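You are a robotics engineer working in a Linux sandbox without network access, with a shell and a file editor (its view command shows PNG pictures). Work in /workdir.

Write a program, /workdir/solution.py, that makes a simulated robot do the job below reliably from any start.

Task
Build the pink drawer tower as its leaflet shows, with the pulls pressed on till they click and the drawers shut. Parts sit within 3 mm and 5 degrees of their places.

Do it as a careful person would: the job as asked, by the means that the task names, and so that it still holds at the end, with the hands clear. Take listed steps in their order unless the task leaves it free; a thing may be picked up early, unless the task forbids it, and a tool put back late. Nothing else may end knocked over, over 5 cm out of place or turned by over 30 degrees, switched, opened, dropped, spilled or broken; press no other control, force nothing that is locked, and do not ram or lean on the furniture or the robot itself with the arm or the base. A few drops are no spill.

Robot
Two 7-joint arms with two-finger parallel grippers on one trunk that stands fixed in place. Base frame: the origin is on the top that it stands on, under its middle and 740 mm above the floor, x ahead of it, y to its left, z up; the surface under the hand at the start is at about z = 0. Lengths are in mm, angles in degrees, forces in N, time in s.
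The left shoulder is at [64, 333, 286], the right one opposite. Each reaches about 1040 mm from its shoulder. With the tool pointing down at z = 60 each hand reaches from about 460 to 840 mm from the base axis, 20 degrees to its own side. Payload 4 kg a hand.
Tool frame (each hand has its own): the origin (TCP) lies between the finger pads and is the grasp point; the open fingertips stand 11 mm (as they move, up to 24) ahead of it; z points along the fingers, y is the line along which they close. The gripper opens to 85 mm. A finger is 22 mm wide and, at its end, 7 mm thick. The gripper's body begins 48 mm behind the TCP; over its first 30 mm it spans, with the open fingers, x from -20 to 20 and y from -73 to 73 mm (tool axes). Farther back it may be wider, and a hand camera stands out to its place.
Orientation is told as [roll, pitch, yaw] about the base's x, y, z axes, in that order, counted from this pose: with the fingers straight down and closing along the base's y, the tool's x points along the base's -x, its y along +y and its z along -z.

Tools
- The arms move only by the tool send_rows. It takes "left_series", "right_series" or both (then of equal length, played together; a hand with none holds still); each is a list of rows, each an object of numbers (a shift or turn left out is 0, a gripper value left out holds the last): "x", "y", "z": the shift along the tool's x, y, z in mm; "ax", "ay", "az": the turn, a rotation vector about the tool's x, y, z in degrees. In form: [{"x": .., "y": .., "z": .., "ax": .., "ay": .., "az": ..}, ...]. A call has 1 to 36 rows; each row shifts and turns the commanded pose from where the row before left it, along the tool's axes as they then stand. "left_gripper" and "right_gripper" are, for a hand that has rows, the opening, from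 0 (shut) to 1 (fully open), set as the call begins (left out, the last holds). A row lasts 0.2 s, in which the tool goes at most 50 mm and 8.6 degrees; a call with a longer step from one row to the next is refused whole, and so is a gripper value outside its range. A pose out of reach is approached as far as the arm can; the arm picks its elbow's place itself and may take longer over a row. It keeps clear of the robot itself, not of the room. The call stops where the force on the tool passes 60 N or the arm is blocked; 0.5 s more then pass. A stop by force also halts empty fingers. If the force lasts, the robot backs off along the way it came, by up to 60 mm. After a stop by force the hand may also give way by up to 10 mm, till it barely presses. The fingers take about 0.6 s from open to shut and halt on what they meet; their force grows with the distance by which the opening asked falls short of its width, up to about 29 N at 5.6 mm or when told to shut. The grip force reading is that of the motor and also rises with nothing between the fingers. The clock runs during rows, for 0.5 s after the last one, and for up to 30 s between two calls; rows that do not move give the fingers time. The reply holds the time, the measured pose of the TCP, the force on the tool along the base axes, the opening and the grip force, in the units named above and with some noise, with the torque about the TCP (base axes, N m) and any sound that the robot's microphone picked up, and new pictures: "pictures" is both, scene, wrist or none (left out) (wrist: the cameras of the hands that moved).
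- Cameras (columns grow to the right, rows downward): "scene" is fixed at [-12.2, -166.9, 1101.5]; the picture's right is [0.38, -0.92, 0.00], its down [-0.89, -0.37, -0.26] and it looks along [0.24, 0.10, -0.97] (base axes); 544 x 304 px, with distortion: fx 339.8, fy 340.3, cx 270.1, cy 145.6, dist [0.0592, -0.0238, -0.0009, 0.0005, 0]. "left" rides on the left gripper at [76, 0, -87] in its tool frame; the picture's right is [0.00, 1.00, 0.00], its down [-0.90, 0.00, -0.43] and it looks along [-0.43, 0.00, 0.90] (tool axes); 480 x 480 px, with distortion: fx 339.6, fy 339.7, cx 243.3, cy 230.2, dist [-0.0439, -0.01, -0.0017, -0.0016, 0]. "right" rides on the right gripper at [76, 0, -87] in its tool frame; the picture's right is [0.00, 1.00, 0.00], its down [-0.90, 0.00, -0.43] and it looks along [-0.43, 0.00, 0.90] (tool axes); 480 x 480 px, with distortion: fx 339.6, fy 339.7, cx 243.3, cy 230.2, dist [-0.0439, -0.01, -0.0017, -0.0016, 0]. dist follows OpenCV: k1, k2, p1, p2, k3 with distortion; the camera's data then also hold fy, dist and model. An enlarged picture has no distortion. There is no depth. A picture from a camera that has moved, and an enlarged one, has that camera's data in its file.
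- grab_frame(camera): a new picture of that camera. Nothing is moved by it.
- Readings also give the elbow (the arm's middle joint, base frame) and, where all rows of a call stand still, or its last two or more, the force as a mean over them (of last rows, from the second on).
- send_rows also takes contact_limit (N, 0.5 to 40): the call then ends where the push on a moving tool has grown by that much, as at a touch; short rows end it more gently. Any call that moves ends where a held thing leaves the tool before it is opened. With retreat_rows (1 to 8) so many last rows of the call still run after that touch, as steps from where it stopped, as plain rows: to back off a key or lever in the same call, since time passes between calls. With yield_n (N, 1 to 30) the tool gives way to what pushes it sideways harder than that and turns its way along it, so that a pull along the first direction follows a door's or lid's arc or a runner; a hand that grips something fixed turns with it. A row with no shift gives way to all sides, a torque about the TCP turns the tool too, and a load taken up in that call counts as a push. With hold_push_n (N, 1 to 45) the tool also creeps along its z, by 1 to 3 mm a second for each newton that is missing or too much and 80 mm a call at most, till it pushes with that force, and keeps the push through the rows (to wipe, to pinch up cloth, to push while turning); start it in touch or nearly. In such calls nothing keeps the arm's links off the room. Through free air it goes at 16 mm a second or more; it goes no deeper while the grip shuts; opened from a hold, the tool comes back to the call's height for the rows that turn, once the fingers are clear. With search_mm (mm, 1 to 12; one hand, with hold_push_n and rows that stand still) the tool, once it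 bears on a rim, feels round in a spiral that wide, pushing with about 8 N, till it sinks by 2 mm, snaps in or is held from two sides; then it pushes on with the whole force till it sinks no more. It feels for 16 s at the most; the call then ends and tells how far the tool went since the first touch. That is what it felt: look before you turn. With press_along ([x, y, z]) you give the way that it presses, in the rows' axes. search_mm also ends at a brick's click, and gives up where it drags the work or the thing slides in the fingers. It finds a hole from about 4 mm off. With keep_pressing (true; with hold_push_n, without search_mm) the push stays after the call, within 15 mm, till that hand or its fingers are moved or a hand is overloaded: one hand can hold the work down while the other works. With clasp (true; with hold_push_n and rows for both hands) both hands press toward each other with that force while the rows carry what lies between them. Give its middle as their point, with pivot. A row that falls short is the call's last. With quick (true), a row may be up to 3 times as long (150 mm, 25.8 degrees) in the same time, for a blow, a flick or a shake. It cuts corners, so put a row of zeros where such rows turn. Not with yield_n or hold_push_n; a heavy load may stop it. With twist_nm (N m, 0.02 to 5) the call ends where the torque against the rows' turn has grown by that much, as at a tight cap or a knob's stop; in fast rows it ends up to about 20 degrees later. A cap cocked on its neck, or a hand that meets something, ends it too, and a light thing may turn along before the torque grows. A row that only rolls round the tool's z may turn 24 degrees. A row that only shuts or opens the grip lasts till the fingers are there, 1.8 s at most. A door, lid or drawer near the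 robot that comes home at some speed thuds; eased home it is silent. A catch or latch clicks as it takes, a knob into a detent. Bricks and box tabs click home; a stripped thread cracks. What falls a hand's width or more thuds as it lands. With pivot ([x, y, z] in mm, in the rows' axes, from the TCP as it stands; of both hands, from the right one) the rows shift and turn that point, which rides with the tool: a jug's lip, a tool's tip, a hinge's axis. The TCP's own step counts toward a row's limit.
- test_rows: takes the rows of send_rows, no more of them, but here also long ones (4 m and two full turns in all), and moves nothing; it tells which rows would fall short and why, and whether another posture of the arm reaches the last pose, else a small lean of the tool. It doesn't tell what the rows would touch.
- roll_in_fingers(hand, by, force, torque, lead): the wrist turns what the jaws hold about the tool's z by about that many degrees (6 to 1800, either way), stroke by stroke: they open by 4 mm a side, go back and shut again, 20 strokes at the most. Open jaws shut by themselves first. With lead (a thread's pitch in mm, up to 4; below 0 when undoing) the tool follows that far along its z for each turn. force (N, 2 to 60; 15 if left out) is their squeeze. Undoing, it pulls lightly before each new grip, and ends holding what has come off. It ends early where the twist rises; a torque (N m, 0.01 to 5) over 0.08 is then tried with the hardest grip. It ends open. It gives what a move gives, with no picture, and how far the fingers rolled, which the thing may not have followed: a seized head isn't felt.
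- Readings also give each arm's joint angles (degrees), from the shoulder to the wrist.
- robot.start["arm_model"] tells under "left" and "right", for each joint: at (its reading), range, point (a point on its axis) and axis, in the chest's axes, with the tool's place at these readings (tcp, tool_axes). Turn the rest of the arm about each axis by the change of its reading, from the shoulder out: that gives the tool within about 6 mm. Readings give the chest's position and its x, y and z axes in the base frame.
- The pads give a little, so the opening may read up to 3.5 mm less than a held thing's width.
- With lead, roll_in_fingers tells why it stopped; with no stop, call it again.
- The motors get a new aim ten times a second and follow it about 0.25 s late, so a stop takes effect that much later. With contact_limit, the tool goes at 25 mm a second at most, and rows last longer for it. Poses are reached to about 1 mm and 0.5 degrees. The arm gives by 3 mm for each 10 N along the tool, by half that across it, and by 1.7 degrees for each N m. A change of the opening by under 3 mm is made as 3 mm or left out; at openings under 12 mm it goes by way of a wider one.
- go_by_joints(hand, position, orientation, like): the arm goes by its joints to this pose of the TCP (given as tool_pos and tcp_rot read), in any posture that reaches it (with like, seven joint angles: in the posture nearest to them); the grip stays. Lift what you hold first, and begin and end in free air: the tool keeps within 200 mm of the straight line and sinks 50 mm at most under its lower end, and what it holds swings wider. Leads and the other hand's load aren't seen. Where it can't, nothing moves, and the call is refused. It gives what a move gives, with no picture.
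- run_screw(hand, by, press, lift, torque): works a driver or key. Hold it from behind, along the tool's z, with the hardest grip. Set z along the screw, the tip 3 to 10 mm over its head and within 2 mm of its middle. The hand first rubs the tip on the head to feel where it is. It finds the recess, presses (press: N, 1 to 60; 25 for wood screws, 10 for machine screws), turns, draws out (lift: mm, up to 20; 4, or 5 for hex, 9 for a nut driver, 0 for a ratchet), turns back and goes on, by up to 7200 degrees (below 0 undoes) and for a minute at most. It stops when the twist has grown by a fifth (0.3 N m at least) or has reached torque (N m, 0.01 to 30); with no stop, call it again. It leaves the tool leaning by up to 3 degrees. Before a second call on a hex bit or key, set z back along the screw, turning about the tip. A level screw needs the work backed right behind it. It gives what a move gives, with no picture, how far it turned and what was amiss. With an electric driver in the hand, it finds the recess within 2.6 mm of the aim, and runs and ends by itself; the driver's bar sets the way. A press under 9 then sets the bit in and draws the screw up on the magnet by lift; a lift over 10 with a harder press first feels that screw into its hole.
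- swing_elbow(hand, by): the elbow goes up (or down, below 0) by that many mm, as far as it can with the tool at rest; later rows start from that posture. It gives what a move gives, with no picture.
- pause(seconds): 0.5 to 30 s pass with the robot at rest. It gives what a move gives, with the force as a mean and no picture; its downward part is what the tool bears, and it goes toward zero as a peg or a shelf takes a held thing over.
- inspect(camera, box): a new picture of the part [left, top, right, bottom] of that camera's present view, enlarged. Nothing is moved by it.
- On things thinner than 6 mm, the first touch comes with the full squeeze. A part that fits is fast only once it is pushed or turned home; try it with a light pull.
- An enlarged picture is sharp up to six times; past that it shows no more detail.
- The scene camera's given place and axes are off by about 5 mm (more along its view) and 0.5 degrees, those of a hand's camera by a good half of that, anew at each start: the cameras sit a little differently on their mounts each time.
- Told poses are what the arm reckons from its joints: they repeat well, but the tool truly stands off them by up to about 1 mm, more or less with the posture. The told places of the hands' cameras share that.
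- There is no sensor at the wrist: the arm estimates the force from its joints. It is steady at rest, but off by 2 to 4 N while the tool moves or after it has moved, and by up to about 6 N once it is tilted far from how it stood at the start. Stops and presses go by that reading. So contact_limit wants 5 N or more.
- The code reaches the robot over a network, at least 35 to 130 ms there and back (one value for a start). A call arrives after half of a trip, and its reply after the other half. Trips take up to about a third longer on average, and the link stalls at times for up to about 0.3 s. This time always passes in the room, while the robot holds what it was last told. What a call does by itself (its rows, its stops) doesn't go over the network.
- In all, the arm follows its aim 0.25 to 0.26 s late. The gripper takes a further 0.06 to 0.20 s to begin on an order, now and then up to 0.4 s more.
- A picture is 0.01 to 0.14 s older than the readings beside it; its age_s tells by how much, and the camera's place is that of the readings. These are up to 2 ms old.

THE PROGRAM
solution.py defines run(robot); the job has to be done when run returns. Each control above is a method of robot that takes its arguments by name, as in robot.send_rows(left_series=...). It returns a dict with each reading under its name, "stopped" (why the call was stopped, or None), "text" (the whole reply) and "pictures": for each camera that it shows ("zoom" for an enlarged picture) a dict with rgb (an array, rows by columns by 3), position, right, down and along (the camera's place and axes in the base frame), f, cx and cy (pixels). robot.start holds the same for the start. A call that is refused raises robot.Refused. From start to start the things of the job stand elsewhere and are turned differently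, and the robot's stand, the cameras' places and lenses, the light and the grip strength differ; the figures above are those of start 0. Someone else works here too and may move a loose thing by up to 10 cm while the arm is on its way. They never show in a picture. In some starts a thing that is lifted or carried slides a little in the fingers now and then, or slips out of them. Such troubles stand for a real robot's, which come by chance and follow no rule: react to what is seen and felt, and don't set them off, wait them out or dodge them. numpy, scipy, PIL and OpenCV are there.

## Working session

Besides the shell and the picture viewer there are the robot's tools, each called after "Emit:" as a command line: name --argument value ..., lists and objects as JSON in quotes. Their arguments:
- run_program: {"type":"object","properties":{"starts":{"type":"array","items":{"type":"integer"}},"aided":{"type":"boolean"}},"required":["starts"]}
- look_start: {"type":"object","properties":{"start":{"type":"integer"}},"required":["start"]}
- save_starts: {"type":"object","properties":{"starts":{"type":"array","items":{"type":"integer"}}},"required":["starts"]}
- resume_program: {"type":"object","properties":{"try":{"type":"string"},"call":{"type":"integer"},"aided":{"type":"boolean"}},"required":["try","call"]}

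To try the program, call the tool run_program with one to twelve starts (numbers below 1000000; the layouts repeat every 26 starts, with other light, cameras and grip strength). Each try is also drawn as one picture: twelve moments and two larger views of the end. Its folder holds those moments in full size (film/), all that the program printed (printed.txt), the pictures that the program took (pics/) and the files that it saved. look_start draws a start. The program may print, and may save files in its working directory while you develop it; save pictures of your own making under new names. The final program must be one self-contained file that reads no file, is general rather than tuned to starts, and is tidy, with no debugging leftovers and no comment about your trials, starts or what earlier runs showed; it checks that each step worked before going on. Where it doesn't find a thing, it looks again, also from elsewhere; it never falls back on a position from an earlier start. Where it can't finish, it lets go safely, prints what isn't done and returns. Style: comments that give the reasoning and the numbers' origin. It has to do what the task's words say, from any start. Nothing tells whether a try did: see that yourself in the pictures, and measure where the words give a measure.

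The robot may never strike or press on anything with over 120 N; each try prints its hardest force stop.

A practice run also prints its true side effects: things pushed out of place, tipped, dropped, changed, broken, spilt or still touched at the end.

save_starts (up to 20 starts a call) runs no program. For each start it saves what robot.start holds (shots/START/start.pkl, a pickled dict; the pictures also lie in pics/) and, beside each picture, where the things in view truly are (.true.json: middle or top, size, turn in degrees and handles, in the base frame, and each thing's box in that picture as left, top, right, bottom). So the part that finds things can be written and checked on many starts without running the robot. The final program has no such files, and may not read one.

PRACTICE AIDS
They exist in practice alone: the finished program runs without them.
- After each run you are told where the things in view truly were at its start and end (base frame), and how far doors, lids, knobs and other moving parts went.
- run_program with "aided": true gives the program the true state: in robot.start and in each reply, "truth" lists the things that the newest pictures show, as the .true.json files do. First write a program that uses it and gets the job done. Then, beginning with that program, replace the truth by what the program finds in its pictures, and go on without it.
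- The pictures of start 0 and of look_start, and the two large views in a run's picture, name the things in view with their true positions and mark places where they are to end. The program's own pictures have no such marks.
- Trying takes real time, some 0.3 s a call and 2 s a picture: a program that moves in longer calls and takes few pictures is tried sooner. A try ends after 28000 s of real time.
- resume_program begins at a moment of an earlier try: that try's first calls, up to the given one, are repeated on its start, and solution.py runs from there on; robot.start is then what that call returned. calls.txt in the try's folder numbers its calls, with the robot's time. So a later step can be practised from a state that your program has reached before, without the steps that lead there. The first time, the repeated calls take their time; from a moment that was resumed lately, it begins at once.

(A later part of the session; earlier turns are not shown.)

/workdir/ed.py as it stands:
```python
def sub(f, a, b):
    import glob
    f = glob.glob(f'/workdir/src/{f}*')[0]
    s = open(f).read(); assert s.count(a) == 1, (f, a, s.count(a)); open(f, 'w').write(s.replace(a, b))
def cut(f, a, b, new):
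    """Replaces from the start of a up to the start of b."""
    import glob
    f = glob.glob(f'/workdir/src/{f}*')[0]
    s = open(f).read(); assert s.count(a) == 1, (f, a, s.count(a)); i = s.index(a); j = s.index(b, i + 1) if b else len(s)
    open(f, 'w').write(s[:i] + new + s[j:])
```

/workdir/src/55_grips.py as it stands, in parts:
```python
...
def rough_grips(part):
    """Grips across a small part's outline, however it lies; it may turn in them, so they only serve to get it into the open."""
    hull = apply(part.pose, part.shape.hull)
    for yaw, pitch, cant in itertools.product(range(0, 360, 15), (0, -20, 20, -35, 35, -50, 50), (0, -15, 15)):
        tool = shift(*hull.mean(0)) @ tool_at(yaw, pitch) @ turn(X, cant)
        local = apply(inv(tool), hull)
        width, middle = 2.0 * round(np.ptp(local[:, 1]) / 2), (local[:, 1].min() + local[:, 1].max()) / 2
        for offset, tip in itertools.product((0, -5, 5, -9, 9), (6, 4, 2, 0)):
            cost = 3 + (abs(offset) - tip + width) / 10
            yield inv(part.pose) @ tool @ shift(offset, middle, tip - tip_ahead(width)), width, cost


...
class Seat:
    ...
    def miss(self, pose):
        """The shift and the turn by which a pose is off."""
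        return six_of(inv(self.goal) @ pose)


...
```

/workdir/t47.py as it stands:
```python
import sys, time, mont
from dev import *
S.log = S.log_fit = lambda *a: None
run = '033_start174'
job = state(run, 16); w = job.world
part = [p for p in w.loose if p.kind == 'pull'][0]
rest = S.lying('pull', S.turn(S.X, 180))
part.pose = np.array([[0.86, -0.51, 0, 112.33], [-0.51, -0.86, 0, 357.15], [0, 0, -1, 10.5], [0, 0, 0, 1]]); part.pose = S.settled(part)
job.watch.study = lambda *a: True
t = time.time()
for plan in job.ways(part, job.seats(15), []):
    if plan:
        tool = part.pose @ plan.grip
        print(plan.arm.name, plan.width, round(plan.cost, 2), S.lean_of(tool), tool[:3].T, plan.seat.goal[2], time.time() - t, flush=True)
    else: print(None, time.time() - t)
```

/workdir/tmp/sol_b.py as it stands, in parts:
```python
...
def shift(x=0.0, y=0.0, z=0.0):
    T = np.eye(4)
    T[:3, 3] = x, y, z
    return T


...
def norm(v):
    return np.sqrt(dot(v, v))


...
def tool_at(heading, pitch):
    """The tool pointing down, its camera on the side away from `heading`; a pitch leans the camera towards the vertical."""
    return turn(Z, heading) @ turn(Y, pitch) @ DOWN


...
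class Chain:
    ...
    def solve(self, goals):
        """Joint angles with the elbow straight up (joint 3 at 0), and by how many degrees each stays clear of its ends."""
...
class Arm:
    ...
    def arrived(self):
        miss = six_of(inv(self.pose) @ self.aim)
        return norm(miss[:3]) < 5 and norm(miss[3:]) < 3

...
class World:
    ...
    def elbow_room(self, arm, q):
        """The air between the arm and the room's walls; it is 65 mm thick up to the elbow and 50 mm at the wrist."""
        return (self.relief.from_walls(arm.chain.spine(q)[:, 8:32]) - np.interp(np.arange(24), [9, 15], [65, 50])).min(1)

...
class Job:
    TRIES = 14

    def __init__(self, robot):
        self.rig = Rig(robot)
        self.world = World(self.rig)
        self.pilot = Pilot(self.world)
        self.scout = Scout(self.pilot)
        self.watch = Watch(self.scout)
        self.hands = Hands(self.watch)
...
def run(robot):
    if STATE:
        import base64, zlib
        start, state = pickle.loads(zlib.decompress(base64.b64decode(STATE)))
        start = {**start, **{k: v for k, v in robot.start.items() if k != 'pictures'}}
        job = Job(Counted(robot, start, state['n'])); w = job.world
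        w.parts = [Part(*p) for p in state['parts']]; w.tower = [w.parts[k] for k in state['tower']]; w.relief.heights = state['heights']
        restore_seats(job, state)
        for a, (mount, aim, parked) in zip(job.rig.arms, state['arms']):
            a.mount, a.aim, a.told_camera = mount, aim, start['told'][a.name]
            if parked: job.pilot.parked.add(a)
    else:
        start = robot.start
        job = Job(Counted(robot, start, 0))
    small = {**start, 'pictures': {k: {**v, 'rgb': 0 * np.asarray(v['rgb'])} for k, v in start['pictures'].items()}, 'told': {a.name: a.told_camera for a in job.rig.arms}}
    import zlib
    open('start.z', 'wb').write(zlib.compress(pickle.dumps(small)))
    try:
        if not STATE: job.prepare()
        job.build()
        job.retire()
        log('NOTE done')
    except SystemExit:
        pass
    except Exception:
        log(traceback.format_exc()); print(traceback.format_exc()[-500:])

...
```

```bash
cd /workdir && cat > t48.py <<'E'
exec(open('t47.py').read().split('t = time.time()')[0])
arm = job.rig.arms[0]; print(arm.chain.range.T)
for heading, pitch in [(31, p) for p in (20, 30, 35, 40, 45, 50, 55)] + [(211, -p) for p in (20, 30, 35, 40, 45, 50, 55)]:
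    tool = S.shift(114, 361, 8) @ S.tool_at(heading, pitch) @ S.shift(z=-20)
    for z in (0, 50):
        q, s = arm.chain.solve([S.shift(z=z) @ tool])
        print(heading, pitch, tool[:3, 2], tool[2, 0], np.round(q[0]), s, w.elbow_room(arm, q), end=' | ')
    print()
E
python3 t48.py
```

```text
[[-175. -126. -175.    2. -175. -117. -175.]
 [ 175.  126.  175.  145.  175.  117.  175.]]
31 20 [-0.29 -0.18 -0.94] 0.3420201433256686 [-31.  37.   0. 157.   0.   6. 180.] [-12.37] [128.2] | 31 20 [-0.29 -0.18 -0.94] 0.3420201433256686 [ -31.   20.    0.  154.    0.   25. -180.] [-9.35] [128.2] | 
31 30 [-0.43 -0.26 -0.87] 0.4999999999999999 [ -31.   41.    0.  148.    0.   21. -180.] [-4.99] [128.2] | 31 30 [-0.43 -0.26 -0.87] 0.4999999999999999 [ -31.   28.    0.  147.    0.   35. -180.] [-4.99] [128.2] | 
31 35 [-0.49 -0.3  -0.82] 0.5735764363510459 [ -31.   44.    0.  143.    0.   28. -180.] [-4.99] [128.32] | 31 35 [-0.49 -0.3  -0.82] 0.5735764363510459 [ -31.   32.    0.  143.    0.   40. -180.] [-4.99] [128.32] | 
31 40 [-0.55 -0.33 -0.77] 0.6427876096865393 [ -31.   47.    0.  139.    0.   34. -180.] [-4.99] [128.32] | 31 40 [-0.55 -0.33 -0.77] 0.6427876096865393 [ -31.   37.    0.  139.    0.   44. -180.] [-4.99] [128.32] | 
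31 45 [-0.61 -0.36 -0.71] 0.7071067811865475 [ -31.   50.    0.  135.    0.   40. -180.] [-4.99] [128.32] | 31 45 [-0.61 -0.36 -0.71] 0.7071067811865475 [ -31.   41.    0.  135.    0.   49. -180.] [-4.99] [128.32] | 
31 50 [-0.66 -0.39 -0.64] 0.7660444431189779 [ -31.   54.    0.  131.    0.   45. -180.] [-4.99] [128.32] | 31 50 [-0.66 -0.39 -0.64] 0.7660444431189779 [ -31.   45.    0.  132.    0.   53. -180.] [-4.99] [128.32] | 
31 55 [-0.7  -0.42 -0.57] 0.8191520442889917 [ -31.   58.    0.  127.    0.   51. -180.] [-4.99] [128.32] | 31 55 [-0.7  -0.42 -0.57] 0.8191520442889917 [ -31.   49.    0.  128.    0.   58. -180.] [-4.99] [128.32] | 
211 -20 [-0.29 -0.18 -0.94] -0.34202014332566855 [-31.  37.   0. 157.   0.   6.  -0.] [-12.37] [128.2] | 211 -20 [-0.29 -0.18 -0.94] -0.34202014332566855 [-31.  20.   0. 154.   0.  25.   0.] [-9.35] [128.2] | 
211 -30 [-0.43 -0.26 -0.87] -0.4999999999999998 [-31.  41.   0. 148.   0.  21.   0.] [-2.94] [128.2] | 211 -30 [-0.43 -0.26 -0.87] -0.4999999999999998 [-31.  28.   0. 147.   0.  35.   0.] [-1.63] [128.2] | 
211 -35 [-0.49 -0.3  -0.82] -0.5735764363510458 [-31.  44.   0. 143.   0.  28.   0.] [1.52] [128.32] | 211 -35 [-0.49 -0.3  -0.82] -0.5735764363510458 [-31.  32.   0. 143.   0.  40.   0.] [2.14] [128.32] | 
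211 -40 [-0.55 -0.33 -0.77] -0.6427876096865391 [-31.  47.   0. 139.   0.  34.   0.] [5.87] [128.32] | 211 -40 [-0.55 -0.33 -0.77] -0.6427876096865391 [-31.  37.   0. 139.   0.  44.   0.] [5.86] [128.32] | 
211 -45 [-0.61 -0.36 -0.71] -0.7071067811865474 [-31.  50.   0. 135.   0.  40.   0.] [10.14] [128.32] | 211 -45 [-0.61 -0.36 -0.71] -0.7071067811865474 [-31.  41.   0. 135.   0.  49.   0.] [9.53] [128.32] | 
211 -50 [-0.66 -0.39 -0.64] -0.7660444431189778 [-31.  54.   0. 131.   0.  45.   0.] [14.32] [128.32] | 211 -50 [-0.66 -0.39 -0.64] -0.7660444431189778 [-31.  45.   0. 132.   0.  53.   0.] [13.15] [128.32] | 
211 -55 [-0.7  -0.42 -0.57] -0.8191520442889916 [-31.  58.   0. 127.   0.  51.   0.] [18.44] [128.32] | 211 -55 [-0.7  -0.42 -0.57] -0.8191520442889916 [-31.  49.   0. 128.   0.  58.   0.] [16.7] [128.32] | 
```

```bash
cd /workdir && PYTHONPATH=/workdir python3 - <<'E'
from ed import *
sub('55', '''(0, -20, 20, -35, 35, -50, 50)''', '''(0, -20, 20, -42, 42)''')
sub('80', 'TRIES = 14', 'TRIES = 20')
sub('40', 'norm(miss[:3]) < 5 and', 'norm(miss[:3]) < 6.5 and')
E
./build.sh; python3 t47.py; grep -n "checkpoint 16\|slipped\|no pull can" runs/033_start174/log.txt | head -4; cat build.sh
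```

```text
None 0.48821353912353516
None 0.6195907592773438
None 0.7346572875976562
None 1.3712043762207031
None 1.4865646362304688
None 1.6007335186004639
left 30.0 17.16 41.999999999999986 [[  0.64   0.37  -0.67]
 [  0.5   -0.87   0.  ]
 [ -0.58  -0.33  -0.74]
 [124.85 365.51  27.  ]] [ 0.   0.  -1.  10.5] 2.321965456008911
left 30.0 17.16 41.999999999999986 [[  0.64   0.37  -0.67]
 [  0.5   -0.87   0.  ]
 [ -0.58  -0.33  -0.74]
 [124.85 365.51  27.  ]] [ 0.   0.  -1.  10.5] 2.8959896564483643
left 30.0 17.16 41.999999999999986 [[  0.64   0.37  -0.67]
 [  0.5   -0.87   0.  ]
 [ -0.58  -0.33  -0.74]
 [124.85 365.51  27.  ]] [ 0.   0.  -1.  10.5] 3.456854820251465
782:[ 830  1055] === checkpoint 16 at call 555
806:[ 854  1104] SETBACK the pull slipped out of the fingers
843:[ 952  1212] SETBACK no pull can be brought to its place
848:[ 970  1222] SETBACK no pull can be brought to its place
#!/bin/bash
# ./build.sh [stop_at [run_dir checkpoint]]   |   ./build.sh final
cd /workdir
if [ "$1" = final ]; then cat src/[0-8]*.py | grep -v '# dev$' > solution.py; exit; fi
cat src/*.py > solution.py
python3 - "$@" <<'P' >> solution.py
import sys, pickle, zlib, base64, glob
a = sys.argv[1:]
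print(f'\nSTOP_AT = {a[0] if a else 99}'); import os; print('DROPS =', os.environ.get('DROPS', '{}')); print('LIMIT =', os.environ.get('LIMIT', '3200'))
if len(a) > 1:
    d = glob.glob(f'runs/{a[1]}*')[0]
    start = pickle.loads(zlib.decompress(open(d + '/start.z', 'rb').read())); state = pickle.load(open(f'{d}/ck{int(a[2]):02d}.pkl', 'rb'))
    print(f'STATE = "{base64.b64encode(zlib.compress(pickle.dumps((start, state)))).decode()}"')
    print('resume', d, 'call', state['n'], file=sys.stderr)
else:
    print('STATE = None')
P
python3 -c "import solution"
```

```bash
cd /workdir && awk '/checkpoint 16/{f=1} f' runs/033_start174/log.txt | grep -n "    \. \|SETBACK\|PLAN" | head -16 | cut -c1-150; sed -n '553,575p' runs/033_start174/calls.txt | cut -c1-120; echo; sed -n '647,665p' runs/033_start172/calls.txt | cut -c1-120
```

```text
2:[ 831  1055] PLAN pull [ 561. -118.    7.] right width 26.0 cost 2.87 leans 8 22 
4:[ 833  1061]    . send_ l 15  [245.4, 106.9, 418.9] [-0.1, 0.3, -140.0] lag [-0.9 -0.9 -1.1] F [-0.5, -1.0, -0.9] w 14.0 q [94, -5, 39, 90, 4, 94, -
5:[ 834  1066]    . send_ r 19  [470.2, -138.4, 99.9] [-0.6, -8.5, 137.5] lag [ 1.4  2.9 -1.7] F [-1.4, -0.3, 0.6] w 14.0 q [31, 36, 17, 99, -22, 52, 
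8:[ 838  1069]    . send_ r 5  [571.8, -123.5, 155.4] [-0.6, -8.4, 137.5] lag [ 1.   2.7 -1.2] F [-1.3, -1.3, 0.6] w 14.0 q [27, 43, 18, 73, -20, 71, 
9:[ 838  1070]    . send_ r 2 {'right_gripper': 0.42} [571.8, -123.6, 155.4] [-0.6, -8.4, 137.5] lag [ 1.   2.6 -1.2] F [-1.6, -0.7, 0.6] w 35.9 q [27
10:[ 838  1072]    . send_ r 2  [571.1, -125.5, 156.4] [0.0, -8.0, 137.4] lag [ 1.   2.7 -1.3] F [-2.1, -0.3, 0.1] w 35.9 q [27, 43, 18, 73, -20, 71, 
11:[ 839  1073]    . send_ r 2  [571.1, -125.6, 156.8] [0.0, -8.0, 136.9] lag [ 1.2  3.1 -1. ] F [-0.5, -0.6, 0.4] w 35.9 q [27, 43, 18, 73, -20, 71, 
12:[ 839  1074]    . send_ r 2  [570.4, -126.2, 156.8] [-0.1, -8.0, 136.9] lag [ 0.7  3.  -0.9] F [-2.0, -1.0, -0.5] w 35.9 q [27, 43, 18, 73, -20, 71
13:[ 841  1079]    . send_ r 4 {'contact_limit': 8.0} [571.5, -126.6, 32.4] [0.0, -8.0, 136.9] lag [ 1.6  4.2 -0.6] F [-1.6, -0.1, 1.1] w 35.9 q [26, 
14:[ 841  1080]    . send_ r 2  [570.6, -125.6, 32.2] [0.0, -7.9, 136.9] lag [ 1.2  4.8 -0.4] F [-1.7, -0.6, 0.3] w 35.9 q [26, 52, 15, 79, -23, 56, -
15:[ 842  1082]    . send_ r 4 {'right_gripper': 0.0} [570.6, -125.6, 32.2] [0.0, -7.9, 137.4] lag [ 1.2  4.8 -0.4] F [-1.0, -0.5, 0.3] w 25.9 q [26, 
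16:[ 843  1083]    . send_ r 4  [571.0, -126.2, 47.9] [-0.1, -7.9, 137.4] lag [ 1.6  4.2 -0.7] F [-2.1, -0.1, -0.2] w 25.9 q [26, 51, 16, 79, -22, 58,
17:[ 843  1085]    . send_ r 6  [570.1, -128.7, 181.8] [0.0, -7.9, 137.4] lag [ 0.7  1.7 -0.2] F [-2.2, -0.3, -1.7] w 25.9 q [27, 41, 18, 71, -19, 74,
19:[ 847  1090]    . send_ l 23  [388.4, 518.9, 420.8] [0.2, 0.1, -60.2] lag [-0.6 -1.1  0.8] F [-1.1, -0.8, 0.8] w 14.0 q [24, 16, 76, 78, -16, 98, -
20:[ 851  1098]    . send_ r 36  [352.8, 4.9, 200.9] [-15.6, 4.4, -94.6] lag [0.5 0.9 1.3] F [-1.8, 0.2, -0.8] w 25.9 q [29, 31, -15, 89, -7, 69, 46] 
21:[ 852  1100]    . send_ r 6  [323.7, 42.9, 201.0] [-14.4, 11.0, -67.8] lag [0.  0.8 1.4] F [-0.6, 0.5, -0.1] w 25.9 q [30, 34, -23, 86, -4, 70, 65]
553 1053.3 s send_rows
554 1055.2 s send_rows
555 1055.3 s grab_frame
556 1061.4 s send_rows
557 1065.8 s send_rows
558 1065.8 s inspect
559 1069.3 s send_rows
560 1070.5 s send_rows
561 1071.5 s send_rows
562 1072.6 s send_rows
563 1073.5 s send_rows
564 1079.2 s send_rows
565 1080.1 s send_rows
566 1081.7 s send_rows
567 1083.1 s send_rows
568 1084.9 s send_rows
569 1090.5 s send_rows
570 1098.3 s send_rows
571 1100.1 s send_rows
572 1102.0 s go_by_joints
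573 1103.6 s send_rows
574 1105.4 s send_rows
575 1105.4 s grab_frame

647 1312.9 s send_rows
648 1313.0 s grab_frame
649 1314.4 s inspect
650 1320.0 s send_rows
651 1320.2 s inspect
652 1322.0 s send_rows
653 1323.4 s send_rows
654 1324.4 s send_rows
655 1326.3 s send_rows
656 1327.9 s send_rows
657 1329.3 s send_rows
658 1330.1 s send_rows
659 1334.5 s send_rows
660 1336.4 s send_rows
661 1336.5 s grab_frame
662 1341.7 s send_rows
663 1341.8 s grab_frame
664 1349.9 s send_rows
665 1350.0 s inspect
```

```bash
cd /workdir && PYTHONPATH=/workdir python3 - <<'E'
from ed import *
sub('90', '''            if parked: job.pilot.parked.add(a)
''', '''            if parked: job.pilot.parked.add(a)
        if AT:
            job.rig.robot.n, job.pilot.parked = AT[0], set()
            for a in job.rig.arms: a.aim = a.pose
            low = min(job.rig.arms, key=lambda a: a.aim[2, 3])
            p = [p for p in w.loose if p.kind == AT[1]][AT[2] if len(AT) > 2 else 0]; p.pose, p.lost = shift(*low.aim[:3, 3]), True
''')
E
sed -i "s/print('LIMIT =', os.environ.get('LIMIT', '3200'))/print('LIMIT =', os.environ.get('LIMIT', '4000')); print('AT =', os.environ.get('AT', 'None'))/" build.sh
AT='(573, "pull")' ./build.sh 17 033_start174 16
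```

```text
resume runs/033_start174 call 555
```

Emit:
resume_program --try "033_start174" --call 573

```text
start 174: the program ran to its end; ended at 1442 s after 129 calls; force stops 0; side effects: none; picture: runs/034_start174/film.png
truly, at the start (base frame, mm): tower base middle [318.0, 270.0, 9.0], turned -91.0 degrees; side wall middle [209.0, 371.0, 33.0], turned -101.0 degrees; side wall middle [217.0, 410.0, 33.0], turned -101.0 degrees; tower drawer middle [168.0, 132.0, 15.0], turned 53.0 degrees; drawer divider middle [415.0, 0.0, 17.0], turned -99.0 degrees; tower shelf middle [469.0, 358.0, 9.0], turned -96.0 degrees; side wall middle [225.0, 450.0, 33.0], turned -101.0 degrees; side wall middle [232.0, 489.0, 33.0], turned -101.0 degrees; tower drawer middle [165.0, -41.0, 15.0], turned -40.0 degrees; drawer divider middle [459.0, -6.0, 17.0], turned -99.0 degrees; tower shelf middle [433.0, 507.0, 9.0], turned 166.0 degrees; side wall middle [240.0, 528.0, 33.0], turned -101.0 degrees; side wall middle [247.0, 567.0, 33.0], turned -101.0 degrees; tower drawer middle [461.0, 121.0, 15.0], turned -88.0 degrees; drawer divider middle [502.0, -13.0, 17.0], turned -99.0 degrees; tower top middle [458.0, 232.0, 8.0], turned -89.0 degrees
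truly, at the end (base frame, mm): tower base middle [319.0, 270.0, 9.0], turned -92.0 degrees; side wall middle [320.0, 315.0, 34.0], turned -92.0 degrees; side wall middle [317.0, 225.0, 34.0], turned -92.0 degrees; tower drawer middle [312.0, 271.0, 24.0], turned -92.0 degrees; tower shelf middle [319.0, 270.0, 52.0], turned -92.0 degrees; side wall middle [321.0, 315.0, 76.0], turned -92.0 degrees; side wall middle [318.0, 225.0, 76.0], turned -92.0 degrees; tower drawer middle [313.0, 269.0, 108.0], turned -92.0 degrees; tower shelf middle [319.0, 270.0, 94.0], turned -92.0 degrees; side wall middle [321.0, 315.0, 118.0], turned -92.0 degrees; side wall middle [318.0, 224.0, 118.0], turned -92.0 degrees; tower drawer middle [311.0, 271.0, 66.0], turned -92.0 degrees; drawer divider middle [503.0, -13.0, 17.0], turned -99.0 degrees; tower top middle [458.0, 232.0, 8.0], turned -89.0 degrees; brush cup middle [316.0, 115.0, 24.0], turned -1.0 degrees; drawer pull middle [114.0, 361.0, 10.0], turned -31.0 degrees
Traceback (most recent call last):
  File "solution.py", line 2951, in run
    job.build()
    ~~~~~~~~~^^
  File "solution.py", line 2798, in build
    self.persist(self.install)
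    ~~~~~~~~~~~~^^^^^^^^^^^^^^
  File "solution.py", line 2701, in persist
    raise Impasse(reason)
<run_path>.Impasse: the left arm fell short
```

```bash
cd /workdir && ./lg -c 034_start174 | tail -80 | cut -c1-400
```

```text
[ 642 1363] SETBACK the left arm fell short
[ 643 1363] PLAN pull [115. 360. 9.] left width 30.0 cost 35.16 leans 42 42 STOP at [ 290. -60. 11. -173. 48. 0.]
[ 644 1363] lookout [-34. 73. 110.] 2.95
[ 644 1365] . send_ l 4 [130.6, 375.4, 97.0] [-0.2, -42.3, -149.9] lag [ 38.8 -61.9 -39.8] F [0.3, -1.4, 1.0] w 14.0 q [-37, 34, -8, 135, 4, 53, -6] 
[ 645 1367] . send_ l 4 [130.9, 375.4, 96.8] [-0.2, -42.3, -149.9] lag [ 39.1 -61.9 -40. ] F [0.3, -1.4, 1.0] w 14.0 q [-37, 34, -8, 135, 4, 53, -6] 
[ 645 1367] lookout [ 6. 4. 110.] 2.97
[ 646 1370] . send_ l 11 [134.3, 369.6, 137.0] [0.2, -41.7, -150.1] lag [2.5 1.5 0.2] F [-1.7, 0.2, -0.2] w 14.0 q [-36, 26, -8, 134, 2, 61, -4] 
[ 648 1370] fit f017 see_pull match 0.51 seen 124 doubt [0.44 0.26 0.52 0.2 0.2 1.49]
[ 648 1370] merits [31, 3, 9, -3, 5, -4, 13, -2] moved [ 0. -0.3 0.1 0. 0. -0.4]
[ 650 1374] . send_ l 12 [133.9, 369.9, 92.2] [0.2, -41.7, -149.5] lag [ 8.2 5.1 40.5] F [-2.1, -1.6, 0.5] w 14.0 q [-36, 35, -8, 136, 3, 51, -6] 
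[ 650 1375] . send_ l 4 [134.3, 370.0, 92.2] [0.2, -41.7, -149.6] lag [ 8.6 5.2 40.5] F [-2.1, -1.6, 0.5] w 14.0 q [-36, 35, -8, 136, 3, 52, -6] 
[ 650 1375] SETBACK the left arm fell short
[ 651 1375] PLAN pull [116. 360. 9.] left width 30.0 cost 36.66 leans 42 42 STOP at [ 290. -60. 11. -174. 47. -0.]
[ 652 1375] lookout [-34. 73. 110.] 2.95
[ 652 1378] . send_ l 4 [130.0, 376.5, 96.5] [0.3, -41.6, -149.6] lag [ 38. -61.1 -40.2] F [-0.3, -0.5, 0.3] w 14.0 q [-37, 34, -7, 136, 4, 52, -4] 
[ 653 1379] . send_ l 4 [130.0, 376.0, 96.7] [0.2, -41.7, -149.6] lag [ 38. -61.6 -40. ] F [-0.1, -0.6, 0.3] w 14.0 q [-37, 34, -7, 136, 4, 52, -5] 
[ 653 1379] lookout [ 6. 4. 110.] 2.97
[ 654 1382] . send_ l 11 [135.1, 369.6, 136.6] [-0.2, -42.2, -149.8] lag [ 3.1 1.3 -0.1] F [-0.5, 0.7, 0.2] w 14.0 q [-36, 27, -8, 134, 2, 62, -4] 
[ 656 1382] fit f018 see_pull match 0.49 seen 123 doubt [0.44 0.27 0.53 0.2 0.2 1.57]
[ 656 1382] merits [30, 4, 17, -1, 6, -1, 17, 0] moved [ 0.1 0.2 -0. -0. 0. -0.3]
[ 657 1386] . send_ l 12 [135.0, 369.1, 92.2] [-0.2, -42.2, -149.8] lag [ 9.3 4.6 40.5] F [-1.0, -0.5, 0.6] w 14.0 q [-35, 35, -8, 135, 3, 52, -6] 
[ 658 1387] . send_ l 4 [134.9, 369.1, 91.9] [-0.2, -42.2, -149.8] lag [ 9.2 4.6 40.2] F [-1.3, -0.4, 0.4] w 14.0 q [-35, 35, -8, 135, 3, 52, -6] 
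[ 658 1387] SETBACK the left arm fell short
[ 659 1387] PLAN pull [116. 360. 9.] left width 30.0 cost 38.16 leans 42 42 STOP at [ 290. -60. 11. -174. 47. -0.]
[ 659 1387] lookout [ 6. 4. 110.] 2.98
[ 661 1392] . send_ l 11 [134.6, 369.8, 137.6] [-0.2, -42.1, -149.8] lag [2.6 1.8 0.9] F [0.4, 0.2, 0.1] w 14.0 q [-37, 27, -9, 134, 2, 62, -5] 
[ 663 1392] fit f019 see_pull match 0.53 seen 124 doubt [0.44 0.27 0.52 0.2 0.2 1.47]
[ 663 1392] merits [34, 2, 9, 2, 7, 0, 16, 0] moved [-0.1 0.1 0. 0. -0. 0.4]
[ 665 1396] . send_ l 12 [133.8, 368.8, 92.5] [0.2, -41.8, -150.6] lag [ 8.2 4.6 40.8] F [-0.1, -0.2, 0.3] w 14.0 q [-35, 35, -8, 136, 3, 52, -5] 
[ 665 1398] . send_ l 4 [134.3, 369.0, 92.4] [0.3, -41.8, -150.6] lag [ 8.7 4.8 40.7] F [0.0, -0.2, 0.2] w 14.0 q [-35, 35, -8, 136, 3, 52, -5] 
[ 665 1398] SETBACK the left arm fell short
[ 666 1398] PLAN pull [115. 360. 9.] left width 30.0 cost 39.66 leans 42 42 STOP at [ 290. -60. 11. -174. 48. -0.]
[ 667 1398] lookout [-34. 73. 110.] 2.95
[ 668 1400] . send_ l 4 [130.6, 375.4, 96.3] [0.3, -41.8, -150.5] lag [ 38.7 -61.8 -40.4] F [-0.1, -0.9, 0.1] w 14.0 q [-36, 34, -7, 136, 4, 52, -4] 
[ 668 1401] . send_ l 4 [130.6, 375.2, 96.3] [0.3, -41.8, -150.6] lag [ 38.7 -62. -40.4] F [-0.2, -0.9, 0.1] w 14.0 q [-36, 34, -7, 136, 4, 52, -4] 
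[ 668 1401] lookout [ 6. 4. 110.] 2.97
[ 669 1404] . send_ l 11 [134.5, 369.5, 137.0] [-0.1, -42.3, -149.8] lag [2.6 1.6 0.3] F [-0.2, 0.4, 1.4] w 14.0 q [-37, 27, -9, 134, 2, 62, -5] 
[ 671 1404] fit f020 see_pull match 0.52 seen 124 doubt [0.44 0.26 0.52 0.2 0.2 1.51]
[ 671 1404] merits [32, 2, 12, 3, 7, -2, 12, -3] moved [ 0.1 0.1 0. -0. 0. -0.4]
[ 672 1408] . send_ l 12 [134.4, 368.4, 92.4] [-0.1, -42.2, -149.3] lag [ 8.8 4.1 40.7] F [-1.7, -0.6, 1.4] w 14.0 q [-35, 35, -7, 136, 3, 52, -6] 
[ 673 1410] . send_ l 4 [134.5, 368.3, 92.3] [-0.1, -42.2, -149.4] lag [ 8.9 4. 40.6] F [-1.3, -0.3, 1.4] w 14.0 q [-35, 35, -7, 136, 3, 52, -6] 
[ 673 1410] SETBACK the left arm fell short
[ 674 1410] PLAN pull [116. 360. 9.] left width 30.0 cost 41.16 leans 42 42 STOP at [ 290. -60. 11. -174. 47. -0.]
[ 674 1410] lookout [ 6. 4. 110.] 2.98
[ 676 1414] . send_ l 11 [134.9, 369.9, 136.6] [-0.1, -42.2, -149.8] lag [ 3. 2.1 -0.1] F [-0.4, -0.2, 0.5] w 14.0 q [-37, 27, -9, 134, 2, 62, -5] 
[ 677 1414] fit f021 see_pull match 0.53 seen 124 doubt [0.44 0.27 0.52 0.2 0.2 1.45]
[ 677 1414] merits [35, -1, 13, 1, 4, 0, 11, -4] moved [-0.2 0.1 -0. 0. -0. 0.4]
[ 679 1418] . send_ l 12 [134.6, 369.8, 92.1] [-0.3, -41.9, -150.2] lag [ 9.1 5.6 40.4] F [0.1, 0.3, 1.9] w 14.0 q [-35, 35, -7, 136, 3, 52, -6] 
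[ 679 1419] . send_ l 4 [134.9, 370.0, 92.1] [-0.3, -42.0, -150.2] lag [ 9.4 5.8 40.4] F [0.2, 0.3, 1.8] w 14.0 q [-35, 35, -7, 136, 3, 52, -6] 
[ 679 1419] SETBACK the left arm fell short
[ 681 1419] PLAN pull [115. 360. 9.] left width 30.0 cost 42.67 leans 42 42 STOP at [ 290. -60. 11. -174. 48. -0.]
[ 681 1419] lookout [-34. 73. 110.] 2.95
[ 682 1422] . send_ l 4 [129.8, 376.9, 97.2] [-0.2, -41.9, -150.2] lag [ 38.1 -60.2 -39.5] F [-0.5, -0.4, 0.8] w 14.0 q [-36, 34, -7, 136, 4, 53, -5] 
[ 682 1423] . send_ l 4 [129.9, 376.8, 97.1] [-0.3, -42.0, -150.2] lag [ 38.2 -60.3 -39.6] F [-0.5, -0.4, 0.9] w 14.0 q [-36, 34, -7, 136, 4, 53, -5] 
[ 682 1423] lookout [ 6. 4. 110.] 2.97
[ 683 1426] . send_ l 11 [134.2, 369.7, 136.8] [0.3, -41.8, -150.1] lag [2.5 1.8 0.1] F [0.2, -1.3, 0.1] w 14.0 q [-37, 27, -9, 134, 2, 62, -4] 
[ 685 1426] fit f022 see_pull match 0.51 seen 124 doubt [0.44 0.26 0.53 0.2 0.2 1.53]
[ 685 1426] merits [31, 5, 15, -1, 4, -5, 14, -2] moved [ 0.2 -0.2 -0. -0. 0. -0.5]
[ 686 1430] . send_ l 12 [134.0, 369.0, 92.9] [0.4, -41.9, -149.6] lag [ 8.3 4.6 41.2] F [-2.0, -1.0, 0.7] w 14.0 q [-36, 35, -7, 136, 3, 52, -5] 
[ 687 1431] . send_ l 4 [134.5, 369.2, 92.8] [0.4, -41.9, -149.6] lag [ 8.8 4.8 41.1] F [-1.9, -0.9, 0.7] w 14.0 q [-36, 35, -7, 136, 3, 52, -5] 
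[ 687 1431] SETBACK the left arm fell short
[ 688 1431] PLAN pull [116. 360. 9.] left width 30.0 cost 44.16 leans 42 42 STOP at [ 290. -60. 11. -174. 47. -0.]
[ 688 1431] lookout [ 6. 4. 110.] 2.98
[ 690 1436] . send_ l 11 [134.6, 369.3, 136.6] [-0.3, -42.1, -149.7] lag [ 2.6 1.3 -0.1] F [0.5, -0.8, 0.0] w 14.0 q [-36, 27, -8, 134, 2, 62, -5] 
[ 692 1436] fit f023 see_pull match 0.51 seen 123 doubt [0.44 0.27 0.52 0.2 0.2 1.51]
[ 692 1436] merits [31, 0, 8, -3, 5, -4, 17, -1] moved [ 0.1 -0.3 0. 0. 0. 0.1]
[ 694 1441] . send_ l 12 [135.0, 369.3, 92.9] [-0.3, -42.1, -149.7] lag [ 9. 4.8 41.2] F [-1.0, 0.3, 0.5] w 14.0 q [-35, 35, -8, 135, 4, 52, -6] 
[ 694 1442] . send_ l 4 [134.9, 369.2, 92.5] [-0.3, -42.1, -149.7] lag [ 8.9 4.7 40.8] F [-0.8, 0.4, 0.5] w 14.0 q [-35, 35, -8, 135, 4, 52, -6] 
[ 694 1442] SETBACK the left arm fell short
[ 694 1442] Traceback (most recent call last):
 File "solution.py", line 2951, in run
 job.build()
 ~~~~~~~~~^^
 File "solution.py", line 2798, in build
 self.persist(self.install)
 ~~~~~~~~~~~~^^^^^^^^^^^^^^
 File "solution.py", line 2701, in persist
 raise Impasse(reason)
<run_path>.Impasse: the left arm fell short
```

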